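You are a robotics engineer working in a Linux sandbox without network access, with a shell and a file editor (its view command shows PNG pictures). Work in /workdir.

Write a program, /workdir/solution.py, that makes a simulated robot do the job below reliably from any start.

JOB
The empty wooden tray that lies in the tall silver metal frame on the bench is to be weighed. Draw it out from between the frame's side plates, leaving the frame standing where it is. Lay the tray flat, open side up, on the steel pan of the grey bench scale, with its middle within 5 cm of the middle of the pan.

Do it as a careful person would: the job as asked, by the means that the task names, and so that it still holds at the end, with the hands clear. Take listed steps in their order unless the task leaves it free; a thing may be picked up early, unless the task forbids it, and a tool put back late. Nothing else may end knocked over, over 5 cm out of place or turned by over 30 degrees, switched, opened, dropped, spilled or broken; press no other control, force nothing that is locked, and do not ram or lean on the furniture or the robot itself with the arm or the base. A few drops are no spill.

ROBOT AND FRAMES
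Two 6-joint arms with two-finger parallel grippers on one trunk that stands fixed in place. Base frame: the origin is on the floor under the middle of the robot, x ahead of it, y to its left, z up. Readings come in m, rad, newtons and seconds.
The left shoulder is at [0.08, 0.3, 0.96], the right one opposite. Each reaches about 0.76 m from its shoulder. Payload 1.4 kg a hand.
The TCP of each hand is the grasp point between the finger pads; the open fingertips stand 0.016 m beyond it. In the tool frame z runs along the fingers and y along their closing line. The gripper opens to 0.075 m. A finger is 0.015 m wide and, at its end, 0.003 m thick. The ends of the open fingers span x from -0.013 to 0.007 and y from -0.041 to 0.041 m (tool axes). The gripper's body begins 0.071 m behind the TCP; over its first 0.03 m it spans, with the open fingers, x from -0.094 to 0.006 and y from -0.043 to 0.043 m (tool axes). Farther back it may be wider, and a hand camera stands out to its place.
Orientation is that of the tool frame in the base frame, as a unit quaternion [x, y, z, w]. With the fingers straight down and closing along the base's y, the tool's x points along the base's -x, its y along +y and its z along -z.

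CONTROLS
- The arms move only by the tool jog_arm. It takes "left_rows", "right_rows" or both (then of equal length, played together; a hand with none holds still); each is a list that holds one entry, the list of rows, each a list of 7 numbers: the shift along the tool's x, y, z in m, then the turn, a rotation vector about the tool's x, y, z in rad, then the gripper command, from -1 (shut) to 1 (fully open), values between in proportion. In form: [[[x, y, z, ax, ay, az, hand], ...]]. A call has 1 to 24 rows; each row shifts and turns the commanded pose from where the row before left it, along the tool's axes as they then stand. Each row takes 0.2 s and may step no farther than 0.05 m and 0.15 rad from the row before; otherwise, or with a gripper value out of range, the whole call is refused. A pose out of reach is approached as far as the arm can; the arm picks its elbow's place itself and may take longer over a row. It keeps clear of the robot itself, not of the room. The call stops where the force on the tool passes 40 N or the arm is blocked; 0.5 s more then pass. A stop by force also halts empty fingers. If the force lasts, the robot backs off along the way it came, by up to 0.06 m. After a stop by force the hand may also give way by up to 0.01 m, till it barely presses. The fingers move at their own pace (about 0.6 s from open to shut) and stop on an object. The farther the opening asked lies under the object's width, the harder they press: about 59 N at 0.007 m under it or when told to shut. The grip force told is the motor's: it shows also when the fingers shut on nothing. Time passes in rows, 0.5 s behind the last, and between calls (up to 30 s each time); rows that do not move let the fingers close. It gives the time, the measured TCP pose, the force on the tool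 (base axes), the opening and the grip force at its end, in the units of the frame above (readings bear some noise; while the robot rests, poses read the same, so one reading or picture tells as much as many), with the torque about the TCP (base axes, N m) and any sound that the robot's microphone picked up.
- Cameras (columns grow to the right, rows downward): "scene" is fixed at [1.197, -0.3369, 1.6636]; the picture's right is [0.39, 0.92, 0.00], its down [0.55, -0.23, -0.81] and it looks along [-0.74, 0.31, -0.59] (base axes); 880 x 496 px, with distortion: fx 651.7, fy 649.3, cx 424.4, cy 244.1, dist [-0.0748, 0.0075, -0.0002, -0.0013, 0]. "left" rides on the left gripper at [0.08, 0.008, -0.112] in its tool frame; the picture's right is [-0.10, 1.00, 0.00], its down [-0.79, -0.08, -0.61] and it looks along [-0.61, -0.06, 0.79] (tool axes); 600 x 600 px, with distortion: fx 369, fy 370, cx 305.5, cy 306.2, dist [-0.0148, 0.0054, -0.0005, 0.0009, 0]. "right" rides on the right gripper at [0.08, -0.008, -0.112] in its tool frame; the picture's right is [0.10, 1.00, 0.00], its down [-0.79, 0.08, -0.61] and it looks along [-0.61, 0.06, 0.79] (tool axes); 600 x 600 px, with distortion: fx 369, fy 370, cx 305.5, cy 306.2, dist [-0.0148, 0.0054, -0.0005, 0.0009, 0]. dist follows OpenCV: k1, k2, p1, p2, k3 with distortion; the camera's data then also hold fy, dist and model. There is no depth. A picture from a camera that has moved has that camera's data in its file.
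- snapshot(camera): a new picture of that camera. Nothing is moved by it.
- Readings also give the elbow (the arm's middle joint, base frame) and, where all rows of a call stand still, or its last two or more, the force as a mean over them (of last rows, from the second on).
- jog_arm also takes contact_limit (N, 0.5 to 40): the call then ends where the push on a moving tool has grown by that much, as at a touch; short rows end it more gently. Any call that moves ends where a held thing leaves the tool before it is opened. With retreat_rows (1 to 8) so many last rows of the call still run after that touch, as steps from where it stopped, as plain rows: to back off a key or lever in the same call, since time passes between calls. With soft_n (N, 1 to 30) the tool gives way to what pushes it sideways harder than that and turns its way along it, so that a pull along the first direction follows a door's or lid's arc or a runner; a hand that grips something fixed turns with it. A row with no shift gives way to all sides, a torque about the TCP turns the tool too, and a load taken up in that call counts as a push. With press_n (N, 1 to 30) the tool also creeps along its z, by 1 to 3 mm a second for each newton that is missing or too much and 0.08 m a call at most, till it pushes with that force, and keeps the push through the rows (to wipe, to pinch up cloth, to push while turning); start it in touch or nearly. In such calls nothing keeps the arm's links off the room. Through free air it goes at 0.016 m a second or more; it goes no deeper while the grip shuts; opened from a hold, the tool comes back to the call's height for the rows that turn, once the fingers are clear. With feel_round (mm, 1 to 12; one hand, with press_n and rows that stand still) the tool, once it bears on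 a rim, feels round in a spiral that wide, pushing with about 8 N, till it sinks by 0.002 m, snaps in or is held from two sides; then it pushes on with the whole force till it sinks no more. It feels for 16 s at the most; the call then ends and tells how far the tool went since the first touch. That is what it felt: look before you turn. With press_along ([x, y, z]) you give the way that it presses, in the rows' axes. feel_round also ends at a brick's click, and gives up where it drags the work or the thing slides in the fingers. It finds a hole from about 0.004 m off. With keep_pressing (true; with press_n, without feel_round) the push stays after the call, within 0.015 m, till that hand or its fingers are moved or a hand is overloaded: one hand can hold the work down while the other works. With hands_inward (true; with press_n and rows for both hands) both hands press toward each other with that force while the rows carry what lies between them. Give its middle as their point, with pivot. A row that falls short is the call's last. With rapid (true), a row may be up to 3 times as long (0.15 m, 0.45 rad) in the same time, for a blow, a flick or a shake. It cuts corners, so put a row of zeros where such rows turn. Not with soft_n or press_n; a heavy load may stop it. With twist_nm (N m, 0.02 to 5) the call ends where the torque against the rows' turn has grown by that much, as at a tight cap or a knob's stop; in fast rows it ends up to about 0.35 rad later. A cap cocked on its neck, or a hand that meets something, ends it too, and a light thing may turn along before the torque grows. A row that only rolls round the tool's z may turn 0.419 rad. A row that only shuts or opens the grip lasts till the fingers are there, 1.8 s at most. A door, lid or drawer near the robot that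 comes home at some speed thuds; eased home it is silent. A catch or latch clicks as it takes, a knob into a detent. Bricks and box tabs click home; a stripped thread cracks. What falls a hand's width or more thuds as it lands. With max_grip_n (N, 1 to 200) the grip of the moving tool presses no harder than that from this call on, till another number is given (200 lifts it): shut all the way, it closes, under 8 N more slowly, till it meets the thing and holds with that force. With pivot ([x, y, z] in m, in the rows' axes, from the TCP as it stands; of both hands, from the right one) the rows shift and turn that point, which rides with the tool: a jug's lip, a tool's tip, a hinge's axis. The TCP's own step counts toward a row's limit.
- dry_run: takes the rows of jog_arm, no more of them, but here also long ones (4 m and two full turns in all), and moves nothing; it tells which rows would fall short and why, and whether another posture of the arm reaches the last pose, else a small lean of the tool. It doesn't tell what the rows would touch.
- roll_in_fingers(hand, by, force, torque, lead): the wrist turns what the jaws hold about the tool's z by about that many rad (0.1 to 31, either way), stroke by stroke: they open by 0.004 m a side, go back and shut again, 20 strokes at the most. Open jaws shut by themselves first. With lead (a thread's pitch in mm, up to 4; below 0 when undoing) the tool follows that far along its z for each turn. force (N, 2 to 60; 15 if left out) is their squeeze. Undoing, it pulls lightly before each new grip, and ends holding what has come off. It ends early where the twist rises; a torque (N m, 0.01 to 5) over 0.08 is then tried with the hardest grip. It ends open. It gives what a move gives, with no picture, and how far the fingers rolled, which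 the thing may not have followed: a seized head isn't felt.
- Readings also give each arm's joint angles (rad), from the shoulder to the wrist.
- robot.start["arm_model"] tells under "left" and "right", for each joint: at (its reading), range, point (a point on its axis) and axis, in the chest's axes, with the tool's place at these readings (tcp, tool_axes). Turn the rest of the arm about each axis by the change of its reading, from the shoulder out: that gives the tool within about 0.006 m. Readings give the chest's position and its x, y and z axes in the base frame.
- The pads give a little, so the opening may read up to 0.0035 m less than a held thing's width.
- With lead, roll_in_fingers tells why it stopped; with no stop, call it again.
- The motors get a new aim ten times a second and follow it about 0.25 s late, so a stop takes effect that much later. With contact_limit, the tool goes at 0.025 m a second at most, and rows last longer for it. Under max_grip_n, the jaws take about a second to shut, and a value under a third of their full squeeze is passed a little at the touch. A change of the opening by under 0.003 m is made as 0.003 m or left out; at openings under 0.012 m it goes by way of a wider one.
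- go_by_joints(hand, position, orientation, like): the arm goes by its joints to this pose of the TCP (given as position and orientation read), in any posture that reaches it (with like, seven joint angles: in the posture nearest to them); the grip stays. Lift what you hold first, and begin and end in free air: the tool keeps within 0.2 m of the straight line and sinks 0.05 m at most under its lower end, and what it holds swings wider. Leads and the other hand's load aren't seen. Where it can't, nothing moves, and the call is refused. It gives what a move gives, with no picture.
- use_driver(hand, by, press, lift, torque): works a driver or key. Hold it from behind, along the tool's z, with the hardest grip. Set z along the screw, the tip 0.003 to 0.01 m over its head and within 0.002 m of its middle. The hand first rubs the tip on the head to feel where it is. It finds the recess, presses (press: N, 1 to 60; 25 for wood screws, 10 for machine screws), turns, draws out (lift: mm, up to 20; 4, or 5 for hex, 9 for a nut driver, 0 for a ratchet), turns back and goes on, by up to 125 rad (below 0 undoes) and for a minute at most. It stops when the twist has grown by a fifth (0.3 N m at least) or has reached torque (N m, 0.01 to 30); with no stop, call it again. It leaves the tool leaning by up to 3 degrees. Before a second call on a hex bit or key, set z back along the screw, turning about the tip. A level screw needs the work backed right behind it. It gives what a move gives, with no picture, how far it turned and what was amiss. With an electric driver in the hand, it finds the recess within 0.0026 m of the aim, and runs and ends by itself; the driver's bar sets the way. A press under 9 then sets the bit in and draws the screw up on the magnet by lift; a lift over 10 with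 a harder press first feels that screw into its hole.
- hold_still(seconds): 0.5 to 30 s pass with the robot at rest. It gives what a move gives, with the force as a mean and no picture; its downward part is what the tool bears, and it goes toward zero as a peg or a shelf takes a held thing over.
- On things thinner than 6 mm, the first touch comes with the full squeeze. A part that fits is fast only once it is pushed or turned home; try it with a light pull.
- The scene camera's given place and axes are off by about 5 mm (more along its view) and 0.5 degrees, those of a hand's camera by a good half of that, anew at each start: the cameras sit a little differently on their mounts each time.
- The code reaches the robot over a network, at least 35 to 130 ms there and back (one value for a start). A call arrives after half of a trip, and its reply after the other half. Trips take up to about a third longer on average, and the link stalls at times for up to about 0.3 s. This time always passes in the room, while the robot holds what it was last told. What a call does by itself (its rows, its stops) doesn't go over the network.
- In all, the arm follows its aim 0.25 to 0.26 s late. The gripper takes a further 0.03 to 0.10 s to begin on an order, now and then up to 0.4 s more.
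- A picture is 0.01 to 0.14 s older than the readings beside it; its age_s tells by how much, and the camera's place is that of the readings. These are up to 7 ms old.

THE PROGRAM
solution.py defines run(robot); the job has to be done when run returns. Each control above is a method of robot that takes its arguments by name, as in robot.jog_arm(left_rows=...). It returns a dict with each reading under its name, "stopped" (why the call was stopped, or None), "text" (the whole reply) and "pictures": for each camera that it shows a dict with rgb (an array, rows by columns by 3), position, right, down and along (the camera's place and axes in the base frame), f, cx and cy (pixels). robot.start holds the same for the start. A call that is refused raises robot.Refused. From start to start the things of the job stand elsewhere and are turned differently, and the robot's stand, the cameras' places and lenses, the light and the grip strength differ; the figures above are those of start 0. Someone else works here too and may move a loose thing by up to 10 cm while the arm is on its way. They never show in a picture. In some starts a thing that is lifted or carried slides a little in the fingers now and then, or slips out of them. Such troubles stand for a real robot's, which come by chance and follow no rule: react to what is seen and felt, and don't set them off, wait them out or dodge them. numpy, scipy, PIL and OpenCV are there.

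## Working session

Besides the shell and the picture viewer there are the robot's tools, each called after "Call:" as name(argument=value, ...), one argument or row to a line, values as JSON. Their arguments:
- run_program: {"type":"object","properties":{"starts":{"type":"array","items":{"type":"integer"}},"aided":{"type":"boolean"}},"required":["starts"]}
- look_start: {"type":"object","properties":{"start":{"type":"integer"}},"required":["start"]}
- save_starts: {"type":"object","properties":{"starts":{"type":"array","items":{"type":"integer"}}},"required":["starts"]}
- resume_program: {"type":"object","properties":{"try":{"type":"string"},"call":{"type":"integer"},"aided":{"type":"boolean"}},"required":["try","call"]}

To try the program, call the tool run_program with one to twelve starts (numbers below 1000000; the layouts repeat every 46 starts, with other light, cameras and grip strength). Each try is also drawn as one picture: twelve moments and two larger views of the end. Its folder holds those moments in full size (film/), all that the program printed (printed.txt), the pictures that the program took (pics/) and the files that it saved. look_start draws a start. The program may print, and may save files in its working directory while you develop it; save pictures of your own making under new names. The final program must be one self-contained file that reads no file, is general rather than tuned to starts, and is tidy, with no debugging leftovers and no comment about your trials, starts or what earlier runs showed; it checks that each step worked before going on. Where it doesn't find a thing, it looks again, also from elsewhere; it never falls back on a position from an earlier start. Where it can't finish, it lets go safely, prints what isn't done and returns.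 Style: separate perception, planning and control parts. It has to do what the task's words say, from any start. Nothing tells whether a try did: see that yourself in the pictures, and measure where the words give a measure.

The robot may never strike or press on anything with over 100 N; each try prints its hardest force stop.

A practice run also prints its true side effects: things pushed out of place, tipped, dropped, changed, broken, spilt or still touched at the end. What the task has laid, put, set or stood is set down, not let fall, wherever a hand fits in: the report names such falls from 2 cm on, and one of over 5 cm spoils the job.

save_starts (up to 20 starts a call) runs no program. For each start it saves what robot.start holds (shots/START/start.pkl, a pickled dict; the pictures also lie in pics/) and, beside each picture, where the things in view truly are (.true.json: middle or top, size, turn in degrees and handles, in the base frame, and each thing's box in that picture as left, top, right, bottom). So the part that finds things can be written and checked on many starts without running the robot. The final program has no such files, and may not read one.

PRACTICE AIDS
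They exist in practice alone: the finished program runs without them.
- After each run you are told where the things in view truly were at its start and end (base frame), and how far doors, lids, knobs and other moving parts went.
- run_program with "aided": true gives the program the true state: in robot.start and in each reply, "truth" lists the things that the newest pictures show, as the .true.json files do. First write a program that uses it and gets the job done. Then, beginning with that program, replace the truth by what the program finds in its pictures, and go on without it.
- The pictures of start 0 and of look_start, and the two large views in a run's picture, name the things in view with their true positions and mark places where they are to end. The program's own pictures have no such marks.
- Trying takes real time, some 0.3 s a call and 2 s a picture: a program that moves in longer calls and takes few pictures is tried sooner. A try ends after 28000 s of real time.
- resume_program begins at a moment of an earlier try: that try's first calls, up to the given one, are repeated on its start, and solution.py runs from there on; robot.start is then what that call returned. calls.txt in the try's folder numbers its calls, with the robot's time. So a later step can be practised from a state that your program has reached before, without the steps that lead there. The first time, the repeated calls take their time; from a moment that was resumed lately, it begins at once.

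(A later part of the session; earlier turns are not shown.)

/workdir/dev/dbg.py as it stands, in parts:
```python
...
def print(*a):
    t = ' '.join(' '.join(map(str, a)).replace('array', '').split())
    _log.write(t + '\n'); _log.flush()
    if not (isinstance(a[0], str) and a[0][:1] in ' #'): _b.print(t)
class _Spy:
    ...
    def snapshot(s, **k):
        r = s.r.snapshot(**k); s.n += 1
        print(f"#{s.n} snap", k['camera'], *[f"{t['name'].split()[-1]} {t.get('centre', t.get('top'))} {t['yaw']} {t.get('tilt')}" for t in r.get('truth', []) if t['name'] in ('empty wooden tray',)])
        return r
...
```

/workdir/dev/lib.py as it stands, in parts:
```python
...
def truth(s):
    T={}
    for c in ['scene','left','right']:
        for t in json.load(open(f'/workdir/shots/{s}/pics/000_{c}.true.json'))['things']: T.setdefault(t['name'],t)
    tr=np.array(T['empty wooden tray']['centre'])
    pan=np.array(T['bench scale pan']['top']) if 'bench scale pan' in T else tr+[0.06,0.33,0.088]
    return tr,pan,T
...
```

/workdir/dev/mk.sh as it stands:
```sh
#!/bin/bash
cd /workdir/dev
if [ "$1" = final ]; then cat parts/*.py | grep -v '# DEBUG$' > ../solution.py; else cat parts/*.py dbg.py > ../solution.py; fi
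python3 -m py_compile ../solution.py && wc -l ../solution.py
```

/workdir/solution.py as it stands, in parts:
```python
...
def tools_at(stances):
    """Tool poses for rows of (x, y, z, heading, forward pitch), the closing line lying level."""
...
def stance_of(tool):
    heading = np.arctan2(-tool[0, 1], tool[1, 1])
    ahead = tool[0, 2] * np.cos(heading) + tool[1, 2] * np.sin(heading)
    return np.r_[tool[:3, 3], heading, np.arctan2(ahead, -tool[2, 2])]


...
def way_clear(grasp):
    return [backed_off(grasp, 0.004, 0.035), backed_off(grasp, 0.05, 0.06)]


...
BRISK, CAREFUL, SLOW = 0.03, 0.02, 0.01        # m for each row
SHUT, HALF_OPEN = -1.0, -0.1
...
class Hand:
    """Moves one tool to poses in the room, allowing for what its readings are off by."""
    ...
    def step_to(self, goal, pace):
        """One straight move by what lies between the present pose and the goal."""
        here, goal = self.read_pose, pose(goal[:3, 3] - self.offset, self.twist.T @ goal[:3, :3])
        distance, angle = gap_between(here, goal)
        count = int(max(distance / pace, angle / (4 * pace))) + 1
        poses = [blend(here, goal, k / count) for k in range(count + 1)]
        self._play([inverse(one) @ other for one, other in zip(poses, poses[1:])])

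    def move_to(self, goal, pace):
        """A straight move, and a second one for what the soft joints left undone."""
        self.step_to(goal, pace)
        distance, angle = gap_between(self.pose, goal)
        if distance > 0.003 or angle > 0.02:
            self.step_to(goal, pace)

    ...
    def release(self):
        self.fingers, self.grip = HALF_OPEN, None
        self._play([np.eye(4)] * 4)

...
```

```bash
cd /workdir/dev; cat parts/d_ctrl.py parts/e_job.py; cat dbg.py
```

```text
# ======================================================================================
# Control
# ======================================================================================

BRISK, CAREFUL, SLOW = 0.03, 0.02, 0.01        # m for each row
SHUT, HALF_OPEN = -1.0, -0.1
MOST_ROWS = 24


class Setback(Exception):
    """A step did not do what it was meant to do."""


class Slip(Setback):
    """The tray has left the fingers at about this place."""

    def __init__(self, place):
        super().__init__("the tray slipped out of the fingers")
        self.place = place


class Hand:
    """Moves one tool to poses in the room, allowing for what its readings are off by."""

    def __init__(self, robot, side):
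        self.robot, self.side = robot, side
        self.reading = robot.start
        self.fingers = HALF_OPEN
        self.offset, self.twist = np.zeros(3), np.eye(3)
        self.grip = None           # the tool's pose on the tray, while it holds it

    @property
    def read_pose(self):
        return pose(self.reading[f"{self.side}_position"],
                    Rotation.from_quat(self.reading[f"{self.side}_orientation"]).as_matrix())

    @property
    def pose(self):
        """The best estimate of where the tool truly is."""
        read = self.read_pose
        return pose(read[:3, 3] + self.offset, self.twist @ read[:3, :3])

    @property
    def load(self):
        return self.pose @ inverse(self.grip)

    @property
    def opening(self):
        return self.reading[f"{self.side}_opening"]

    def is_seen_at(self, tool):
        read = self.read_pose
        self.offset, self.twist = tool[:3, 3] - read[:3, 3], tool[:3, :3] @ read[:3, :3].T

    def forget_sighting(self):
        self.offset, self.twist = np.zeros(3), np.eye(3)

    def _play(self, changes):
        rows = [[*map(float, np.r_[change[:3, 3], turn_vector(change[:3, :3])]), self.fingers] for change in changes]
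        for first in range(0, len(rows), MOST_ROWS):
            try:
                self.reading = self.robot.jog_arm(**{f"{self.side}_rows": [rows[first:first + MOST_ROWS]]})
            except self.robot.Refused as refusal:
                raise Setback(f"a move of the {self.side} arm was refused ({refusal})") from refusal
            if self.grip is not None and self.opening < 0.001:
                last_place, self.grip = self.load, None
                raise Slip(last_place)
            if self.reading["stopped"]:
                raise Setback(f"the {self.side} arm {self.reading['stopped']}")

    def step_to(self, goal, pace):
        """One straight move by what lies between the present pose and the goal."""
        here, goal = self.read_pose, pose(goal[:3, 3] - self.offset, self.twist.T @ goal[:3, :3])
        distance, angle = gap_between(here, goal)
        count = int(max(distance / pace, angle / (4 * pace))) + 1
        poses = [blend(here, goal, k / count) for k in range(count + 1)]
        self._play([inverse(one) @ other for one, other in zip(poses, poses[1:])])

    def move_to(self, goal, pace):
        """A straight move, and a second one for what the soft joints left undone."""
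        self.step_to(goal, pace)
        distance, angle = gap_between(self.pose, goal)
        if distance > 0.003 or angle > 0.02:
            self.step_to(goal, pace)

    def pinch(self):
        """Shut the fingers; tells whether they hold something as thick as the tray's wall."""
        self.fingers = SHUT
        self._play([np.eye(4)] * 4)
        return 0.001 < self.opening < TRAY_WALL + 0.002

    def release(self):
        self.fingers, self.grip = HALF_OPEN, None
        self._play([np.eye(4)] * 4)

    def lower_until_borne(self, depth):
        """Go down in short steps till the hand no longer follows, then ease off again."""
        step, heights = 0.007, [self.pose[2, 3]]
        while heights[0] - heights[-1] < depth:
            self.step_to(shifted(self.pose, (0, 0, -step)), step / 2)
            heights.append(self.pose[2, 3])
            if len(heights) > 3 and heights[-4] - heights[-1] < step:
                print("   borne", ((heights[0] - np.array(heights)) * 1e3).round(1), self.reading[f"{self.side}_force"])  # DEBUG
                pressed = step * (len(heights) - 1) - (heights[0] - heights[-1])
                self.step_to(shifted(self.pose, (0, 0, pressed - step / 2)), step)
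                return
        raise Setback("nothing took the tray's weight")


# ======================================================================================
# The job
# ======================================================================================

ATTEMPTS = 6
FAR_SPREAD, NEAR_SPREAD, HELD_SPREAD = (0.012, 0.05), (0.004, 0.02), (0.004, 0.06)
MOVED = 0.025                  # a thing that is seen this far from its place has been moved


class Job:
    """Look, take the tray, draw it out, carry it, lay it down, and look again till it lies right."""

    def __init__(self, robot):
        self.robot = robot
        self.watch, self.planner = Watch(), Planner(robot.start)
        self.hands = {side: Hand(robot, side) for side in self.planner.arms}
        self.shunned = []

    # ---- looking ----

    def picture(self, camera="scene"):
        return Picture(self.robot.snapshot(camera=camera)["pictures"][camera])

    def in_view(self):
        """The robot's own parts, and a held tray, as things that hide others."""
        parts = []
        for side, hand in self.hands.items():
            parts += [(gripper_solids(hand.opening), hand.pose, 0.008),
                      (self.planner.arms[side].solids(hand.read_pose), np.eye(4), 0.0)]
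            parts += [] if hand.grip is None else [([TRAY_BLOCK], hand.load, 0.008)]
        return parts

    def survey(self):
        if not self.watch.survey(self.picture(), self.in_view()):
            raise Setback("the frame, the scale or the tray is not to be found")
        return self.watch.layout

    def align(self, hand, layout, spread):
        """Correct the hand's place by its camera's view of the lying tray; tells whether that showed."""
        to_tray = inverse(layout.tray)
        seen = sight_tray(self.picture(hand.side), hand.read_pose, hand.opening, to_tray @ hand.pose, spread,
                          [(FRAME, to_tray @ layout.frame)])
        if seen is not None:
            hand.is_seen_at(layout.tray @ seen)
        return seen is not None

    def check_grip(self, hand):
        """See how the tray hangs in the fingers now."""
        seen = sight_tray(self.picture(hand.side), hand.read_pose, hand.opening, hand.grip, HELD_SPREAD)
        hand.grip = hand.grip if seen is None else seen

    # ---- moving about ----

    def travel(self, hand, goal):
        """Follow a planned route; where the arm is held up, plan anew from there."""
        for _ in range(3):
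            way, _, least = self.planner.route(hand.side, hand.pose, goal, self.watch.layout, hand.grip)
            print("   route", round(least, 3), [stance_of(w).round(3) for w in way])  # DEBUG
            for waypoint in way:
                hand.step_to(waypoint, BRISK if hand.grip is None else CAREFUL)
                if gap_between(hand.pose, waypoint)[0] > 0.025:
                    break
            else:
                return
        raise Setback(f"the {hand.side} arm is held up on its way")

    def rest(self, hand):
        self.travel(hand, self.planner.arms[hand.side].rest)
        hand.forget_sighting()

    def let_go(self, hand):
        """Open the fingers, but only once something bears what they hold, and back away."""
        if hand.grip is not None:
            hand.lower_until_borne(hand.load[2, 3] - BENCH_TOP + 0.015)
            self.watch.tray = hand.load
        hand.release()
        for waypoint in way_clear(hand.pose):
            hand.move_to(waypoint, SLOW)

    # ---- the steps ----

    def approach(self, hand, plan, layout):
        self.travel(hand, way_in(layout.tray @ plan.grip)[0])
        if max(gap_between(old, new)[0] for old, new in zip(layout, self.survey())) > MOVED:
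            raise Setback("things have been moved")
        if not self.align(hand, layout, FAR_SPREAD):
            raise Setback("the hand's camera does not show the tray where it was expected")

    def take(self, hand, plan, layout):
        """Bring the fingers over the wall by sight and pinch it."""
        grasp = layout.tray @ plan.grip
        hand.move_to(way_in(grasp)[1], CAREFUL)
        if not self.align(hand, layout, NEAR_SPREAD):
            raise Setback("the tray is no longer in front of the fingers")
        for _ in range(3):
            hand.move_to(grasp, SLOW)
            self.align(hand, layout, NEAR_SPREAD)
            distance, angle = gap_between(hand.pose, grasp)
            if distance < 0.0045 and angle < 0.03:
                break
        if not hand.pinch():
            raise Setback("the fingers did not close on the tray's wall alone")
        hand.grip = inverse(layout.tray) @ hand.pose

    def draw(self, hand, layout):
        """Pull the tray straight out of the slot, making sure that the frame stays; else push it back."""
        start, shift, frame = hand.pose, draw_out(layout), self.watch.frame
        length = np.linalg.norm(shift)
        stops = np.linspace(min(0.03, length), length, int(length / 0.06) + 2) if length > 0 else []
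        try:
            for k, drawn in enumerate(stops):
                hand.step_to(shifted(start, shift * drawn / length + (0, 0, 0.003)), SLOW)
                if k % 2 == 0 or drawn == length:
                    self.watch.find_frame(self.picture(), self.in_view())
                    print("   frame moved", ((self.watch.frame - frame)[:2, 3] * 1e3).round(1))  # DEBUG
                    if np.linalg.norm((self.watch.frame - frame)[:2, 3]) > 0.015:
                        raise Setback("the frame came along with the tray")
            hand.move_to(shifted(start, shift + (0, 0, 0.003)), SLOW)
        except Setback:
            if hand.grip is not None:
                hand.move_to(start, SLOW)
            raise

    def carry(self, hand, plan):
        """Lift the tray and bring it over the pan, wherever that is by then; gives its place on the pan."""
        hand.move_to(shifted(hand.pose, (0, 0, FIRST_LIFT)), SLOW)
        spot, scale = plan.spot, self.watch.layout.scale
        for leg in range(4):
            self.check_grip(hand)
            self.watch.find_scale(self.picture(), self.in_view())
            scale, before = self.watch.layout.scale, scale
            if gap_between(before, scale)[0] > MOVED:
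                spot = self.planner.best_spot(hand.side, hand.grip, self.watch.layout)[1]
            elif leg > 0:
                return scale @ spot
            self.travel(hand, hovering(scale @ spot @ hand.grip))
        raise Setback("the scale does not stay in its place")

    def bring_down(self, hand, tray):
        """From hovering to just over the place where the tray is to lie."""
        hand.step_to(hovering(tray @ hand.grip), SLOW)
        hand.step_to(shifted(tray @ hand.grip, (0, 0, 0.018)), SLOW)

    def transfer(self, layout):
        plan = self.planner.choose(layout, self.shunned)
        if plan is None:
            raise Setback("neither hand can take the tray and bring it to the pan")
        print("   plan", plan.side, stance_of(plan.grip).round(3), plan.spot[:2, 3].round(3), round(yaw_of(plan.spot), 2))  # DEBUG
        hand = self.hands[plan.side]
        try:
            self.approach(hand, plan, layout)
            self.take(hand, plan, layout)
            self.draw(hand, layout)
            self.bring_down(hand, self.carry(hand, plan))
        except Slip as slip:
            self.watch.tray = slip.place
            raise
        except Setback:
            self.shunned.append(plan)
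            raise
        finally:
            self.let_go(hand)
            self.rest(hand)

    def do(self):
        """Gives None when the tray lies on the pan, else what is amiss."""
        self.watch.survey(Picture(self.robot.start["pictures"]["scene"]), self.in_view())
        for hand in self.hands.values():
            hand.step_to(shifted(hand.pose, (-0.01, 0, max(0.0, 0.98 - hand.pose[2, 3]))), BRISK)
            self.rest(hand)
        for _ in range(ATTEMPTS):
            try:
                layout = self.survey()
                x, y, z = apply(inverse(layout.scale), layout.tray[:3, 3])
                print("   tray from pan", round(x, 3), round(y, 3), round(z, 3))  # DEBUG
                if np.hypot(x, y) < WELL_CENTRED and z > 0:
                    return None
                self.transfer(layout)
            except Setback as setback:
                print(f"Setback: {setback}.")
        return "the tray does not lie on the middle of the pan"


def run(robot):
    amiss = Job(robot).do()
    print("Done: the tray lies on the pan." if amiss is None else f"Not done: {amiss}.")


import builtins as _b
np.set_printoptions(precision=4, suppress=True, linewidth=200)
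_log = open('dbg.txt', 'w')
def print(*a):
    t = ' '.join(' '.join(map(str, a)).replace('array', '').split())
    _log.write(t + '\n'); _log.flush()
    if not (isinstance(a[0], str) and a[0][:1] in ' #'): _b.print(t)
class _Spy:
    def __init__(s, r): s.r = r; s.start = r.start; s.Refused = r.Refused; s.n = 0
    def jog_arm(s, **k):
        r = s.r.jog_arm(**k); s.n += 1; h = 'left' if 'left_rows' in k else 'right'
        t = pose(r[h + '_position'], Rotation.from_quat(r[h + '_orientation']).as_matrix())
        print(f"#{s.n} t={r['time']} {h[0]}{len(k[h + '_rows'][0])}", stance_of(t).round(3), 'F', np.round(r[h + '_force']).astype(int), 'o', r[h + '_opening'], round(r[h + '_gripper_force']), r['stopped'] or '', [l for l in r['text'].split('\n') if 'sound' in l or 'heard' in l] or '')
        return r
    def snapshot(s, **k):
        r = s.r.snapshot(**k); s.n += 1
        print(f"#{s.n} snap", k['camera'], *[f"{t['name'].split()[-1]} {t.get('centre', t.get('top'))} {t['yaw']} {t.get('tilt')}" for t in r.get('truth', []) if t['name'] in ('empty wooden tray',)])
        return r
    def __getattr__(s, n): return getattr(s.r, n)
_run = run
def run(robot): _run(_Spy(robot))
```

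```bash
cd /workdir/dev; cat t9.py t5.py x1.py vis.py lib.py mm.py; ls ../runs; ./mk.sh final
```

```text
from vis import *
P=Planner(L.load(2))
def g(l,r):
    out=[]
    for side,s in(('left',l),('right',r)):
        T=tools_at(s); _,_,c,arm=P.arms[side].posture(T); out.append((np.array([x[0] for x in c]),np.concatenate([carried(T,HAND_BALLS),arm],1)[0]))
    A,B=out[0][1],out[1][1]
    D=np.linalg.norm(A[:,None,:3]-B[None,:,:3],axis=2)-A[:,None,3]-B[None,:,3]
    i,j=np.unravel_index(D.argmin(),D.shape); print(l[:2],r[:2],'gap %.0f'%(D.min()*1e3),i,j,'hands %.0f'%(D[:18,:18].min()*1e3),'knuckles',out[0][0][2].round(3),out[1][0][2].round(3),'wrists',out[0][0][3].round(3),out[1][0][3].round(3))
for l,r in [((.401,.049,.896),(.388,-.094,.916)),((.37,.05,.898),(.357,-.094,.916)),((.35,.05,.899),(.336,-.093,.916)),((.324,.049,.901),(.309,-.094,.917)),((.298,.051,.904),(.28,-.092,.919)),((.269,.056,.907),(.251,-.089,.921)),((.257,.057,.909),(.237,-.09,.923)),((.304,.147,.9),(.291,.015,.912)),((.273,.148,.902),(.259,.016,.912)),((.247,.146,.903),(.231,.014,.914)),((.233,.146,.903),(.216,.014,.915))]:
    g((*l,-.01,.79),(*r,.014,.874))
from vis import *
import sys
st=L.load(0); P=Planner(st)
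names='play reach upper mast stand bench tL tR frame pan post'.split()
for s in (map(int,sys.argv[1:]) if len(sys.argv)>1 else range(34)):
    tr,pan,_=L.truth(s); P=Planner(L.load(s))
    lay=Layout(pose([*tr[:2],.88]),pose(pan),pose(tr+[0,0,.0005]))
    t0=time.time(); pl=P.choose(lay); dt=time.time()-t0
    if pl is None: print(s,tr,'NONE'); continue
    g=lay.tray@pl.grip; sh=draw_out(lay)
    r1=P.room(pl.side,np.array([shifted(g,k*sh) for k in np.linspace(0,1,8)]+[shifted(g,sh+(0,0,FIRST_LIFT))]),lay,pl.grip,False).min(0)
    down=lay.scale@pl.spot@pl.grip; goal=hovering(down)
    way,c,least=P.route(pl.side,shifted(g,sh+(0,0,FIRST_LIFT)),goal,lay,pl.grip)
    r2=P.room(pl.side,np.array([goal,down]),lay,pl.grip,False).min(0)
    f=lambda r:' '.join(f'{n}:{v*1e3:.0f}' for n,v in zip(names,r) if v<0.03 and n not in('bench','pan'))
    s5=stance_of(pl.grip); W=[shifted(g,sh+(0,0,FIRST_LIFT))]+way; r3=P.room(pl.side,np.array([blend(a,b,k) for a,b in zip(W,W[1:]) for k in np.linspace(0,1,10)]),lay,pl.grip).min(0)
    print(s,tr[:2],pl.side,s5[:2],np.degrees(s5[3:]).round(),'hd',round(np.degrees(yaw_of(pl.spot))),(pl.spot[:2,3]*1e3).round(),'| pull',f(r1),'| set',f(r2),'| route %.2f %.0f'%(c,least*1e3),f(r3),'%.1fs'%dt)


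def both(robot, hands, shift, pace):
    rows = {}
    n = int(np.linalg.norm(shift) / pace) + 1
    for h in hands:
        d = h.pose[:3, :3].T @ np.array(shift) / n
        rows[f"{h.side}_rows"] = [[[*map(float, d), 0, 0, 0, -1.0]] * n]
    r = robot.jog_arm(**rows)
    for h in hands: h.reading = r
    t = [(x['centre'], x['tilt']) for x in robot.snapshot(camera='scene').get('truth', []) if x['name'] == 'empty wooden tray']
    _b.print(r['time'], *[(h.read_pose[:3, 3].round(3), h.opening, round(r[h.side + '_gripper_force']), np.round(r[h.side + '_force']).astype(int)) for h in hands], t, r['stopped'] or '')


def run(robot):
    J = Job(_Spy(robot))
    J.watch.survey(Picture(robot.start["pictures"]["scene"]), J.in_view())
    for hand in J.hands.values():
        hand.step_to(shifted(hand.pose, (-0.01, 0, max(0.0, 0.98 - hand.pose[2, 3]))), BRISK)
        J.rest(hand)
    lay = J.survey()
    for side, y in (('left', 0.0705), ('right', -0.0705)):
        plan = Plan(side, tools_at([-0.1016, y, 0.0095, 0, np.radians(49)])[0], None)
        h = J.hands[side]
        J.travel(h, way_in(lay.tray @ plan.grip)[0])
        J.align(h, lay, FAR_SPREAD)
        J.take(h, plan, lay)
    hs = list(J.hands.values())
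    for k in range(7): both(robot, hs, (-0.03, 0, 0.0005), 0.01)
    for k in range(8): both(robot, hs, (0, 0, 0.012), 0.01)
    for k in range(4): both(robot, hs, (0, 0.03, 0.01), 0.01)
import sys; sys.path.insert(0,'/workdir/dev')
import glob,time
import lib as L
exec(''.join(open(f).read() for f in sorted(glob.glob('/workdir/dev/parts/*.py'))))
np.set_printoptions(precision=4,suppress=True,linewidth=170)
def show(pic,items,k=1,crop=None,src=None):
    im=np.clip(pic.rgb[:,:,::-1]*1.1,0,255).astype(np.uint8) if src is None else cv2.cvtColor((src*255).clip(0,255).astype(np.uint8),cv2.COLOR_GRAY2BGR)
    o=np.zeros(2)
    if crop is not None: im=im[crop[1]:crop[3],crop[0]:crop[2]]; o=np.array(crop[:2])
    im=cv2.resize(im,None,fx=k,fy=k,interpolation=cv2.INTER_CUBIC)
    for model,place,cam,others in items:
        m=model.marks(place,cam,others); px,n=m.in_picture(pic,inverse(cam)@place)
        for u,kd in zip(px,m.kinds):
            u=((u+.5-o)*k-.5)
            if np.abs(u).max()<5000: cv2.circle(im,tuple(int(v) for v in np.round(u*16)),16,[(0,255,0),(255,255,0),(0,0,255)][kd],-1,cv2.LINE_AA,4)
    return im
def sheet(ims,n,name='a.jpg'):
    h=max(i.shape[0] for i in ims); w=max(i.shape[1] for i in ims); out=[]
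    for i in ims:
        o=np.zeros((h,w,3),np.uint8); o[:i.shape[0],:i.shape[1]]=i; out.append(o)
    while len(out)%n: out.append(np.zeros((h,w,3),np.uint8))
    cv2.imwrite('/workdir/dev/'+name,np.vstack([np.hstack(out[i:i+n]) for i in range(0,len(out),n)]),[1,90])
import pickle,json,cv2,numpy as np
from scipy.spatial.transform import Rotation as Rot
def load(s): return pickle.load(open(f'/workdir/shots/{s}/start.pkl','rb'))
def truth(s):
    T={}
    for c in ['scene','left','right']:
        for t in json.load(open(f'/workdir/shots/{s}/pics/000_{c}.true.json'))['things']: T.setdefault(t['name'],t)
    tr=np.array(T['empty wooden tray']['centre'])
    pan=np.array(T['bench scale pan']['top']) if 'bench scale pan' in T else tr+[0.06,0.33,0.088]
    return tr,pan,T
def KR(p):
    K=np.array([[p['f'],0,p['cx']],[0,p.get('fy',p['f']),p['cy']],[0,0,1.]])
    return K,np.array([p['right'],p['down'],p['along']],float),np.array(p['position'],float),np.array(p.get('dist',[0]*5),float)
def proj(p,X):
    K,R,c,d=KR(p); Y=(np.atleast_2d(X)-c)@R.T
    return cv2.projectPoints(Y.reshape(-1,1,3),np.zeros(3),np.zeros(3),K,d)[0].reshape(-1,2)
def ray(p,uv):
    K,R,c,d=KR(p); n=cv2.undistortPoints(np.array(uv,float).reshape(-1,1,2),K,d).reshape(-1,2)
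    v=np.c_[n,np.ones(len(n))]@R
    return c,v/np.linalg.norm(v,axis=1)[:,None]
def onz(p,uv,z):
    c,v=ray(p,uv); return c+v*((z-c[2])/v[:,2])[:,None]
def tri(obs):
    A=np.zeros((3,3));b=np.zeros(3)
    for p,uv in obs:
        c,v=ray(p,uv);v=v[0];M=np.eye(3)-np.outer(v,v);A+=M;b+=M@c
    return np.linalg.solve(A,b)

class Arm:
    def __init__(s,start,hand):
        m=start['arm_model'][hand]; k=[0,1,3,4,5,6]
        s.at=np.array(m['at'])[k]; s.rng=np.array(m['range'])[k]
        c=np.array(start['chest position'])
        s.pt=np.array(m['point'])[k]+c; s.ax=np.array(m['axis'])[k]; s.ax/=np.linalg.norm(s.ax,axis=1)[:,None]
        s.tcp=np.array(m['tcp'])+c; s.R0=np.array(m['tool_axes']).T
    def fk(s,q):
        R=np.eye(3);t=np.zeros(3);pts=[];axs=[]
        for i in range(6):
            pts.append(R@s.pt[i]+t);axs.append(R@s.ax[i])
            Ri=cv2.Rodrigues(s.ax[i]*(q[i]-s.at[i]))[0]
            t=t+R@(s.pt[i]-Ri@s.pt[i]);R=R@Ri
        return R@s.tcp+t,R@s.R0,np.array(pts),np.array(axs)
    def ik(s,p,R,q=None,it=60):
        q=s.at.copy() if q is None else q.copy()
        for _ in range(it):
            P,Q,pts,axs=s.fk(q)
            e=np.r_[p-P,0.3*cv2.Rodrigues(R@Q.T)[0].ravel()]
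            if np.linalg.norm(e)<1e-4: break
            J=np.r_[np.cross(axs,P-pts).T,0.3*axs.T]
            dq=J.T@np.linalg.solve(J@J.T+1e-4*np.eye(6),e)
            dq*=min(1,0.4/max(abs(dq).max(),1e-9))
            q=np.clip(q+dq,s.rng[:,0],s.rng[:,1])
        return q,np.linalg.norm(e)
    def margin(s,q): return np.minimum(q-s.rng[:,0],s.rng[:,1]-q).min()
def rx(a): return Rot.from_rotvec([a,0,0]).as_matrix()
def ry(a): return Rot.from_rotvec([0,a,0]).as_matrix()
def rz(a): return Rot.from_rotvec([0,0,a]).as_matrix()
DOWN=np.diag([-1.,1,-1])

def getpic(run,name):
    p=json.load(open(f'/workdir/runs/{run}/pics/{name}.json')); p['rgb']=cv2.imread(f'/workdir/runs/{run}/pics/{name}.png')[:,:,::-1].copy(); return p
def boxedges(c,h):
    C=np.array([[x,y,z] for x in(-1,1) for y in(-1,1) for z in(-1,1)])
    return [(c+C[i]*h,c+C[j]*h) for i in range(8) for j in range(i) if (C[i]!=C[j]).sum()==1]
def draw(im,p,edges,col,k=1,o=(0,0)):
    for a,b in edges:
        u=(proj(p,np.linspace(a,b,8))+0.5-o)*k-0.5
        cv2.polylines(im,[np.round(u*16).astype(np.int32)],False,col,1,cv2.LINE_AA,4)
def onplane(p,uv,ax,val):
    c,v=ray(p,uv); return c+v*((val-c[ax])/v[:,ax])[:,None]
import sys,cv2,numpy as np,glob
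run=glob.glob(f'/workdir/runs/{sys.argv[1]}')[0]; H=int(sys.argv[2]); rows=[[]]; w=0
for n in sys.argv[3:]:
    f=glob.glob(f'{run}/pics/{n}_*.png') or glob.glob(f'{run}/film/{n[1:]}_*.png'); im=cv2.imread(f[0])
    if 'left' in f[0] or 'right' in f[0]: im=cv2.convertScaleAbs(im[::-1,::-1],alpha=1.3)
    im=cv2.resize(im,(im.shape[1]*H//im.shape[0],H),interpolation=cv2.INTER_AREA); cv2.putText(im,f[0].split('/')[-1],(5,15),0,.5,(0,255,255),1)
    if w+im.shape[1]>1500: rows.append([]); w=0
    rows[-1].append(im); w+=im.shape[1]
rows=[np.hstack(r) for r in rows]; W=max(r.shape[1] for r in rows)
cv2.imwrite('a.jpg',np.vstack([np.pad(r,((0,0),(0,W-r.shape[1]),(0,0))) for r in rows]),[1,88])
002_start1
004_start18
005_start18
006_start18
007_start9
008_start9
009_start0
009_start1
009_start18
010_start1
010_start10
010_start19
010_start23
010_start24
010_start30
011_start11
011_start12
011_start15
011_start2
011_start23
011_start26
011_start3
011_start4
011_start5
011_start6
011_start7
011_start8
012_start23
013_start11
013_start12
013_start15
013_start2
013_start25
013_start26
013_start3
013_start4
013_start5
013_start6
013_start7
013_start8
014_start5
015_start2
015_start4
1167 ../solution.py
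```

Call:
run_program(
  starts=[23],
)

```text
start 23: the program ran to its end; ended at 97 s after 65 calls; force stops 0; side effects: none; picture: runs/016_start23/film.png
truly, at the start (base frame, m): empty wooden tray middle [0.68, -0.276, 0.897], turned -90.0 degrees; bench scale pan top [0.74, 0.054, 0.985], turned -90.0 degrees; left bench drawer middle [0.549, 0.4, 0.752], slid to 0.0 (shut 0.0, open 0.36); right bench drawer middle [0.549, -0.5, 0.752], slid to 0.0 (shut 0.0, open 0.36); bench scale tare button middle [0.546, -0.006, 0.944], slid to -0.0 (shut 0.0, open 0.002); metal frame middle [0.68, -0.276, 1.045], turned -90.0 degrees
truly, at the end (base frame, m): empty wooden tray middle [0.727, 0.047, 0.998], turned -80.0 degrees; bench scale pan top [0.74, 0.054, 0.985], turned -90.0 degrees
truly, parts that move: left bench drawer slides from 0 (shut) to 360 (open) mm: 0 at the start, 0 to 0 on the way, 0 at the end; right bench drawer slides from 0 (shut) to 360 (open) mm: 0 at the start, 0 to 0 on the way, 0 at the end; bench scale tare button slides from 0 (shut) to 2 (open) mm: -0 at the start, -0 to -0 on the way, -0 at the end
Done: the tray lies on the pan.
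```

```bash
cd /workdir/dev; python3 t9.py; python3 - <<'E'
import lib as L
for s in range(34):
    tr,pan,T=L.truth(s); d=[t for n,t in T.items() if 'drawer' in n]
    print(s,tr[:2],pan[:2], [round(x.get('centre',x.get('top'))[0]-0.18,3) for x in d][:1], end=' | ')
E
ls ../runs/015_start2/pics | head -40; python3 mm.py 013_start15 420 053 054 076
```

```text
(0.401, 0.049) (0.388, -0.094) gap 32 22 22 hands 43 knuckles [0.283 0.08  1.104] [ 0.252 -0.128  1.111] wrists [0.314 0.05  1.044] [ 0.289 -0.095  1.056]
(0.37, 0.05) (0.357, -0.094) gap 29 22 22 hands 44 knuckles [0.255 0.082 1.107] [ 0.225 -0.13   1.113] wrists [0.283 0.051 1.046] [ 0.258 -0.095  1.056]
(0.35, 0.05) (0.336, -0.093) gap 26 22 22 hands 43 knuckles [0.237 0.082 1.109] [ 0.207 -0.129  1.114] wrists [0.263 0.051 1.047] [ 0.237 -0.094  1.056]
(0.324, 0.049) (0.309, -0.094) gap 22 22 22 hands 43 knuckles [0.215 0.081 1.113] [ 0.184 -0.13   1.117] wrists [0.237 0.05  1.049] [ 0.21  -0.095  1.057]
(0.298, 0.051) (0.28, -0.092) gap 19 22 22 hands 44 knuckles [0.193 0.082 1.118] [ 0.161 -0.127  1.122] wrists [0.211 0.052 1.052] [ 0.181 -0.093  1.059]
(0.269, 0.056) (0.251, -0.089) gap 16 22 22 hands 45 knuckles [0.168 0.085 1.122] [ 0.139 -0.12   1.128] wrists [0.182 0.057 1.055] [ 0.152 -0.09   1.061]
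(0.257, 0.057) (0.237, -0.09) gap 16 22 22 hands 48 knuckles [0.158 0.084 1.125] [ 0.127 -0.119  1.131] wrists [0.17  0.058 1.057] [ 0.138 -0.091  1.063]
(0.304, 0.147) (0.291, 0.015) gap 12 22 22 hands 32 knuckles [0.185 0.178 1.108] [ 0.179 -0.016  1.119] wrists [0.217 0.148 1.048] [0.192 0.014 1.052]
(0.273, 0.148) (0.259, 0.016) gap 8 22 22 hands 32 knuckles [0.16  0.18  1.112] [ 0.152 -0.01   1.122] wrists [0.186 0.149 1.05 ] [0.16  0.015 1.052]
(0.247, 0.146) (0.231, 0.014) gap 5 22 22 hands 32 knuckles [0.14  0.177 1.116] [ 0.127 -0.007  1.126] wrists [0.16  0.147 1.051] [0.132 0.013 1.054]
(0.233, 0.146) (0.216, 0.014) gap 3 22 22 hands 32 knuckles [0.13  0.176 1.117] [ 0.114 -0.004  1.128] wrists [0.146 0.147 1.051] [0.117 0.013 1.055]
0 [0.507 0.07 ] [0.567 0.4  ] [] | 1 [ 0.63  -0.241] [0.69  0.089] [0.319] | 2 [ 0.518 -0.03 ] [0.574 0.3  ] [0.369] | 3 [0.481 0.02 ] [0.541 0.35 ] [0.319] | 4 [0.517 0.07 ] [0.577 0.4  ] [0.369] | 5 [ 0.58  -0.275] [0.64  0.055] [0.269] | 6 [0.498 0.02 ] [0.558 0.35 ] [0.319] | 7 [ 0.614 -0.13 ] [0.674 0.2  ] [0.269] | 8 [ 0.555 -0.18 ] [0.615 0.15 ] [0.319] | 9 [ 0.675 -0.13 ] [0.735 0.2  ] [0.319] | 10 [ 0.46 -0.08] [0.516 0.25 ] [0.319] | 11 [ 0.479 -0.13 ] [0.539 0.2  ] [0.269] | 12 [ 0.587 -0.13 ] [0.647 0.2  ] [0.369] | 13 [0.518 0.02 ] [0.578 0.35 ] [0.319] | 14 [0.503 0.02 ] [0.563 0.35 ] [0.319] | 15 [ 0.605 -0.18 ] [0.665 0.15 ] [0.419] | 16 [ 0.63  -0.034] [0.69  0.296] [0.319] | 17 [0.495 0.02 ] [0.555 0.35 ] [0.319] | 18 [ 0.546 -0.03 ] [0.606 0.3  ] [0.269] | 19 [0.494 0.12 ] [0.554 0.45 ] [0.319] | 20 [ 0.537 -0.03 ] [0.597 0.3  ] [0.369] | 21 [0.497 0.02 ] [0.557 0.35 ] [0.319] | 22 [ 0.521 -0.08 ] [0.581 0.25 ] [0.319] | 23 [ 0.68  -0.276] [0.74  0.054] [0.369] | 24 [ 0.665 -0.18 ] [0.725 0.15 ] [0.319] | 25 [0.508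 0.07 ] [0.564 0.4  ] [0.369] | 26 [ 0.463 -0.08 ] [0.523 0.25 ] [0.269] | 27 [ 0.63  -0.242] [0.69  0.088] [0.319] | 28 [ 0.624 -0.13 ] [0.684 0.2  ] [0.269] | 29 [0.502 0.02 ] [0.562 0.35 ] [0.319] | 30 [ 0.467 -0.23 ] [0.527 0.1  ] [0.269] | 31 [ 0.544 -0.13 ] [0.604 0.2  ] [0.269] | 32 [ 0.658 -0.03 ] [0.718 0.3  ] [0.469] | 33 [0.511 0.07 ] [0.567 0.4  ] [0.369] | 000_left.json
000_left.png
000_right.json
000_right.png
000_scene.json
000_scene.png
014_scene.json
014_scene.png
020_left.json
020_left.png
024_left.json
024_left.png
028_left.json
028_left.png
035_right.json
035_right.png
039_right.json
039_right.png
041_right.json
041_right.png
045_scene.json
045_scene.png
047_scene.json
047_scene.png
049_scene.json
049_scene.png
051_scene.json
051_scene.png
053_scene.json
053_scene.png
055_scene.json
055_scene.png
057_scene.json
057_scene.png
059_scene.json
059_scene.png
061_scene.json
061_scene.png
063_scene.json
063_scene.png
```

View /workdir/dev/a.jpg

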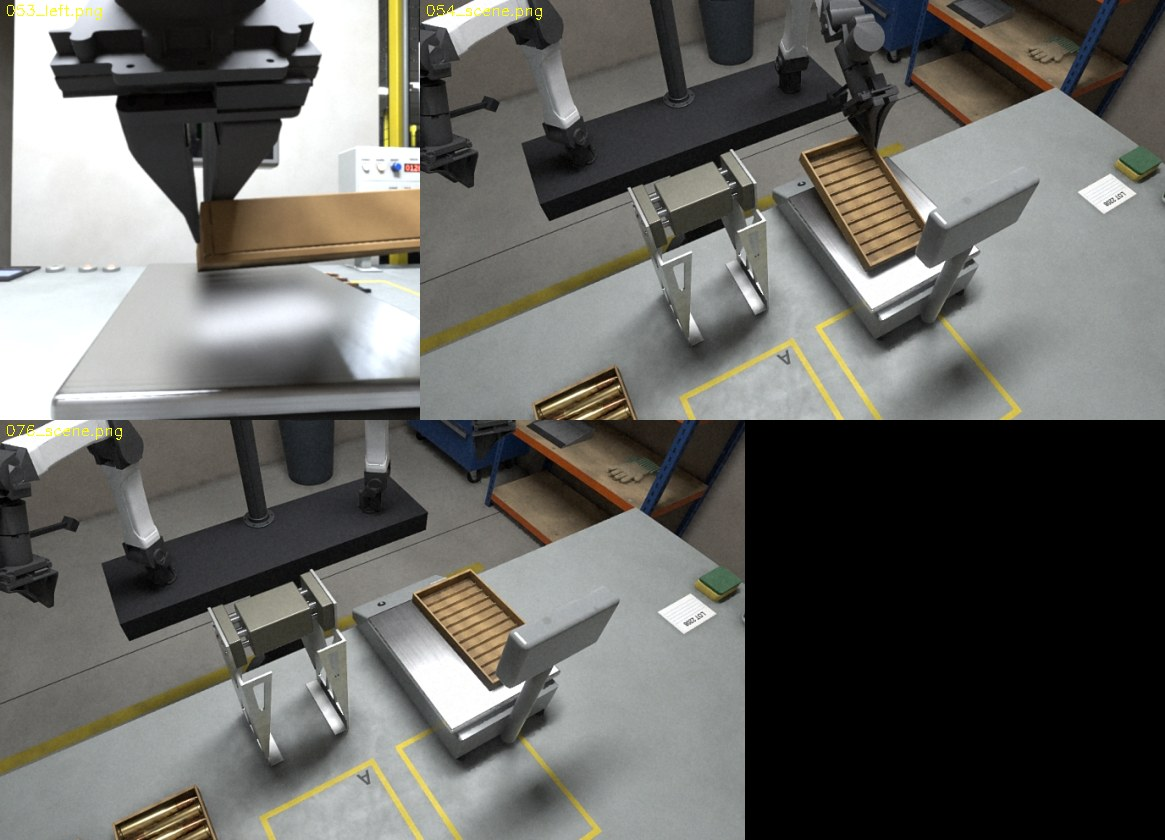

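```bash
cd /workdir/dev; sed -n '/^#38 /,/^#77 /p' ../runs/013_start15/dbg.txt | cut -c1-230; grep plan ../runs/013_start15/dbg.txt
```

```text
#38 t=63.6 l4 [ 0.296 -0.113 0.946 0.039 0.912] F [ 1 0 -4] o 0.0035 54
#39 snap left tray [0.399, -0.174, 0.925] -90.0 2
sight 0.91 133 (([-100.8, 69.8, 8.6]), ([ -0.9, -52.1, -0. ]))
#40 snap scene tray [0.399, -0.174, 0.925] -90.0 2
route 0.019 [([ 0.268, -0.058, 0.983, -0.185, 0.932]), ([ 0.287, 0.084, 1.06 , -0.236, 0.967]), ([ 0.339, 0.138, 1.081, -0.116, 0.941]), ([0.531, 0.216, 1.047, 0.001, 0.909])]
#41 t=67.1 l4 [ 0.269 -0.064 0.996 -0.154 0.995] F [ 1 -5 -2] o 0.0035 54
#42 t=69.6 l9 [ 0.283 0.081 1.064 -0.209 1.005] F [ 0 0 -3] o 0.0035 54
#43 t=71.2 l5 [ 0.336 0.136 1.084 -0.087 0.944] F [-4 2 -8] o 0.0038 54
#44 t=74.0 l11 [0.538 0.205 1.075 0.026 0.963] F [-8 0 -4] o 0.0035 54
#45 snap left tray [0.628, 0.13, 1.035] -90.0 15
sight 1.0 144 (([-99.5, 66.9, 7.1]), ([ -0.5, -51.7, 1.1]))
#46 snap scene tray [0.628, 0.13, 1.035] -90.0 15
#47 t=76.8 l3 [0.538 0.206 1.074 0.027 0.96 ] F [-4 1 2] o 0.0035 54
#48 t=78.4 l5 [0.561 0.208 1.033 0.045 0.934] F [-2 -1 2] o 0.0038 54
#49 t=79.4 l2 [0.562 0.208 1.028 0.044 0.936] F [ 0 -1 4] o 0.0035 54
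#50 t=80.4 l2 [0.562 0.209 1.02 0.043 0.936] F [ 0 -1 3] o 0.0035 54
#51 t=81.4 l2 [0.562 0.209 1.02 0.044 0.945] F [ 2 -2 8] o 0.0035 54
#52 t=82.4 l2 [0.562 0.208 1.02 0.041 0.959] F [ 0 -1 9] o 0.0035 53
#53 t=83.4 l2 [0.565 0.208 1.019 0.043 0.978] F [ 0 -1 10] o 0.0035 54
borne [ 0. 5.4 12.9 13.2 13.8 14.1] [0.0, -1.4, 10.1]
#54 t=84.6 l3 [0.564 0.209 1.02 0.046 0.959] F [-8 0 0] o 0.0035 54
#55 t=86.2 l4 [0.561 0.211 1.013 0.059 0.929] F [-5 0 0] o 0.0335 0
#56 t=87.6 l4 [0.554 0.212 1.034 0.065 0.884] F [-4 1 -3] o 0.0335 0
#57 t=88.7 l2 [0.557 0.212 1.04 0.066 0.904] F [ 2 0 -1] o 0.0335 0
#58 t=90.6 l6 [0.517 0.209 1.08 0.053 0.952] F [4 0 2] o 0.0335 0
#59 t=91.5 l1 [0.509 0.21 1.069 0.058 0.926] F [-3 2 -2] o 0.0335 0
route 0.034 [([0.435, 0.291, 1.076, 0.244, 0.779]), ([0.374, 0.363, 1.08 , 0.463, 0.673]), ([0.321, 0.423, 1.078, 0.608, 0.597]), ([0.246, 0.522, 1.07 , 0.873, 0.436])]
#60 t=93.4 l4 [0.436 0.283 1.086 0.275 0.766] F [-2 0 -3] o 0.0335 0
#61 t=94.8 l4 [0.376 0.357 1.089 0.492 0.635] F [ 0 -1 -2] o 0.0335 0
#62 t=96.0 l3 [0.324 0.419 1.088 0.639 0.557] F [4 0 3] o 0.0335 0
#63 t=97.6 l5 [0.244 0.515 1.078 0.902 0.361] F [ 0 -3 -2] o 0.0335 0
#64 snap scene tray [0.653, 0.2, 0.998] -89.0 0
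tray fit [ 0.63 -0.2 0.898] 0.18 37 0.0
tray fit [0.649 0.203 0.998] 0.76 125 0.79
tray fit [0.825 0.028 0.893] 0.14 25 0.0
tray from pan -0.017 0.056 0.013
plan left [ 0. 0.07 0.01 -0. 0.908] [-0.008 0. ] 0.0
route 0.04 [([0.327, 0.454, 1.08 , 0.681, 0.498]), ([0.411, 0.394, 1.083, 0.459, 0.634]), ([0.494, 0.333, 1.086, 0.238, 0.771]), ([0.577, 0.272, 1.088, 0.017, 0.908])]
#65 t=107.7 l4 [0.326 0.453 1.082 0.683 0.49 ] F [2 1 2] o 0.0335 0
#66 t=109.1 l4 [0.409 0.394 1.082 0.459 0.631] F [1 2 1] o 0.0335 0
#67 t=110.5 l4 [0.493 0.336 1.086 0.245 0.77 ] F [-4 1 -4] o 0.0335 0
#68 t=111.9 l4 [0.578 0.273 1.09 0.023 0.913] F [2 1 2] o 0.0335 0
#69 snap scene tray [0.653, 0.2, 0.998] -89.0 0
tray fit [ 0.63 -0.2 0.898] 0.18 38 0.0
tray fit [0.648 0.203 0.998] 0.73 122 0.81
tray fit [0.503 0.233 0.894] 0.6 49 0.0
#70 snap left tray [0.653, 0.2, 0.998] -89.0 0
sight 0.91 210 (([-81.2, 73.1, 85.3]), ([ 3.1, -50.6, -2.6]))
#71 t=117.8 l4 [0.648 0.266 1.052 0.019 0.941] F [-12 0 -5] o 0.0335 0
#72 t=118.6 l1 [0.649 0.27 1.053 0.037 0.943] F [1 0 0] o 0.0335 0
#73 snap left tray [0.653, 0.2, 0.998] -89.0 0
sight 0.86 153 (([-10. , 65.9, 47.4]), ([ -0.3, -52.2, -0.2]))
#74 t=120.8 l4 [0.659 0.277 1.019 0.045 0.95 ] F [1 0 1] o 0.0335 0
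#75 t=121.6 l1 [0.66 0.276 1.015 0.043 0.947] F [-7 0 -2] o 0.0335 0
#76 snap left tray [0.653, 0.2, 0.998] -89.0 0
sight 0.5 83 (([ 1.2, 73.1, 9.2]), ([ -0.1, -52.6, 0.5]))
#77 t=123.8 l4 [0.66 0.275 1.015 0.043 0.947] F [0 0 2] o 0.0035 54
plan left [-0.1 0.07 0.01 -0. 0.908] [-0.008 0. ] 0.0
plan left [ 0. 0.07 0.01 -0. 0.908] [-0.008 0. ] 0.0
```

```bash
cd /workdir/dev; ls ../runs/013_start15/film; sed -n '55,66p' ../runs/013_start15/calls.txt | cut -c1-160; python3 mm.py 013_start15 280 f05 f06 f07 f08
```

```text
00_0s.png
01_21s.png
02_30s.png
03_42s.png
04_56s.png
05_70s.png
06_80s.png
07_98s.png
08_112s.png
09_129s.png
10_143s.png
11_157s.png
55 86.2 s jog_arm
56 87.6 s jog_arm
57 88.7 s jog_arm
58 90.6 s jog_arm
59 91.5 s jog_arm
60 93.4 s jog_arm
61 94.8 s jog_arm
62 96.0 s jog_arm
63 97.6 s jog_arm
64 97.7 s snapshot
65 107.7 s jog_arm
66 109.1 s jog_arm
```

View /workdir/dev/a.jpg

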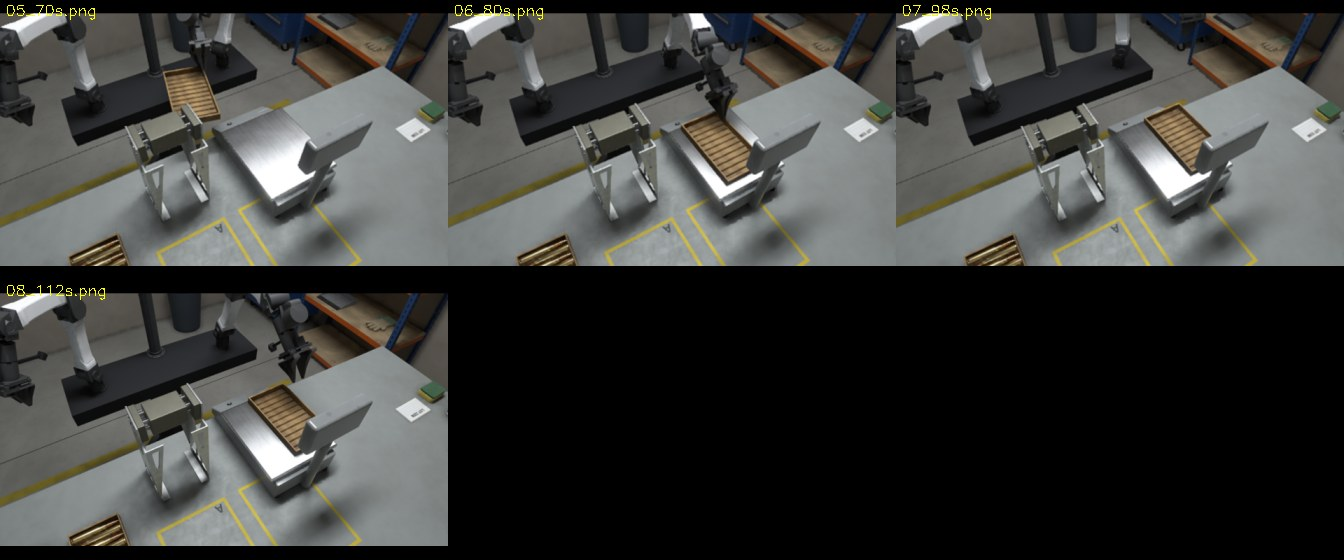

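```bash
cd /workdir/dev; cat > x2.py <<'E'


def run(robot):
    h = Hand(robot, 'left'); h.fingers = SHUT
    def show(tag):
        r = robot.snapshot(camera='scene')
        _b.print(tag, stance_of(h.read_pose).round(3), [(x['centre'], x['yaw'], x['tilt']) for x in r.get('truth', []) if x['name'] == 'empty wooden tray'])
    show('start')
    h.release(); show('open')
    for w in way_clear(h.pose):
        h.move_to(w, SLOW); show('clear')
    for s in ([0.435, 0.291, 1.076, 0.244, 0.779], [0.374, 0.363, 1.08, 0.463, 0.673], [0.321, 0.423, 1.078, 0.608, 0.597]):
        h.step_to(tools_at(s)[0], BRISK); show('way')
E
cat parts/*.py dbg.py x2.py > ../solution.py
```

```text
(no output)
```

Call:
resume_program(
  try="013_start15",
  call=54,
  aided=true,
)

```text
start 15: the program ran to its end; ended at 96 s after 15 calls; force stops 0; side effects: none; picture: runs/017_start15/film.png
truly, at the start (base frame, m): empty wooden tray middle [0.605, -0.18, 0.897], turned -90.0 degrees; bench scale pan top [0.665, 0.15, 0.985], turned -90.0 degrees; right bench drawer middle [0.599, -0.35, 0.752], slid to 0.0 (shut 0.0, open 0.36); bench scale tare button middle [0.471, 0.09, 0.944], slid to -0.0 (shut 0.0, open 0.002); brass cartridge middle [0.667, -0.46, 0.893], turned 3.0 degrees; brass cartridge middle [0.689, -0.46, 0.893], turned 3.0 degrees; metal frame middle [0.605, -0.18, 1.045], turned -90.0 degrees; brass cartridge middle [0.71, -0.46, 0.893], turned 3.0 degrees; brass cartridge middle [0.732, -0.46, 0.893], turned 3.0 degrees; bench scale middle [0.645, 0.15, 1.06], turned -90.0 degrees; brass cartridge middle [0.753, -0.46, 0.893], turned 3.0 degrees; left bench drawer middle [0.599, 0.55, 0.752], slid to 0.0 (shut 0.0, open 0.36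); part-filled wooden tray middle [0.775, -0.46, 0.893], turned -90.0 degrees; brass cartridge middle [0.797, -0.46, 0.893], turned 3.0 degrees
truly, at the end (base frame, m): empty wooden tray middle [0.653, 0.2, 0.998], turned -89.0 degrees; bench scale pan top [0.665, 0.15, 0.985], turned -90.0 degrees; bench scale tare button middle [0.471, 0.09, 0.944], slid to -0.0 (shut 0.0, open 0.002); left bench drawer middle [0.599, 0.55, 0.752], slid to 0.0 (shut 0.0, open 0.36)
truly, parts that move: right bench drawer slides from 0 (shut) to 360 (open) mm: 0 at the start, 0 to 0 on the way, 0 at the end; bench scale tare button slides from 0 (shut) to 2 (open) mm: -0 at the start, -0 to -0 on the way, -0 at the end; left bench drawer slides from 0 (shut) to 360 (open) mm: 0 at the start, 0 to 0 on the way, 0 at the end
start [0.564 0.209 1.02  0.046 0.959] [([0.662, 0.138, 1.001], -89.0, 2)]
open [0.561 0.211 1.013 0.059 0.929] [([0.662, 0.138, 0.998], -89.0, 0)]
clear [0.556 0.211 1.039 0.065 0.902] [([0.661, 0.138, 0.998], -89.0, 0)]
clear [0.511 0.208 1.072 0.055 0.931] [([0.654, 0.194, 0.998], -89.0, 0)]
way [0.433 0.288 1.078 0.241 0.779] [([0.653, 0.2, 0.998], -89.0, 0)]
way [0.374 0.364 1.082 0.47  0.685] [([0.653, 0.2, 0.998], -89.0, 0)]
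way [0.321 0.425 1.078 0.608 0.59 ] [([0.653, 0.2, 0.998], -89.0, 0)]
```

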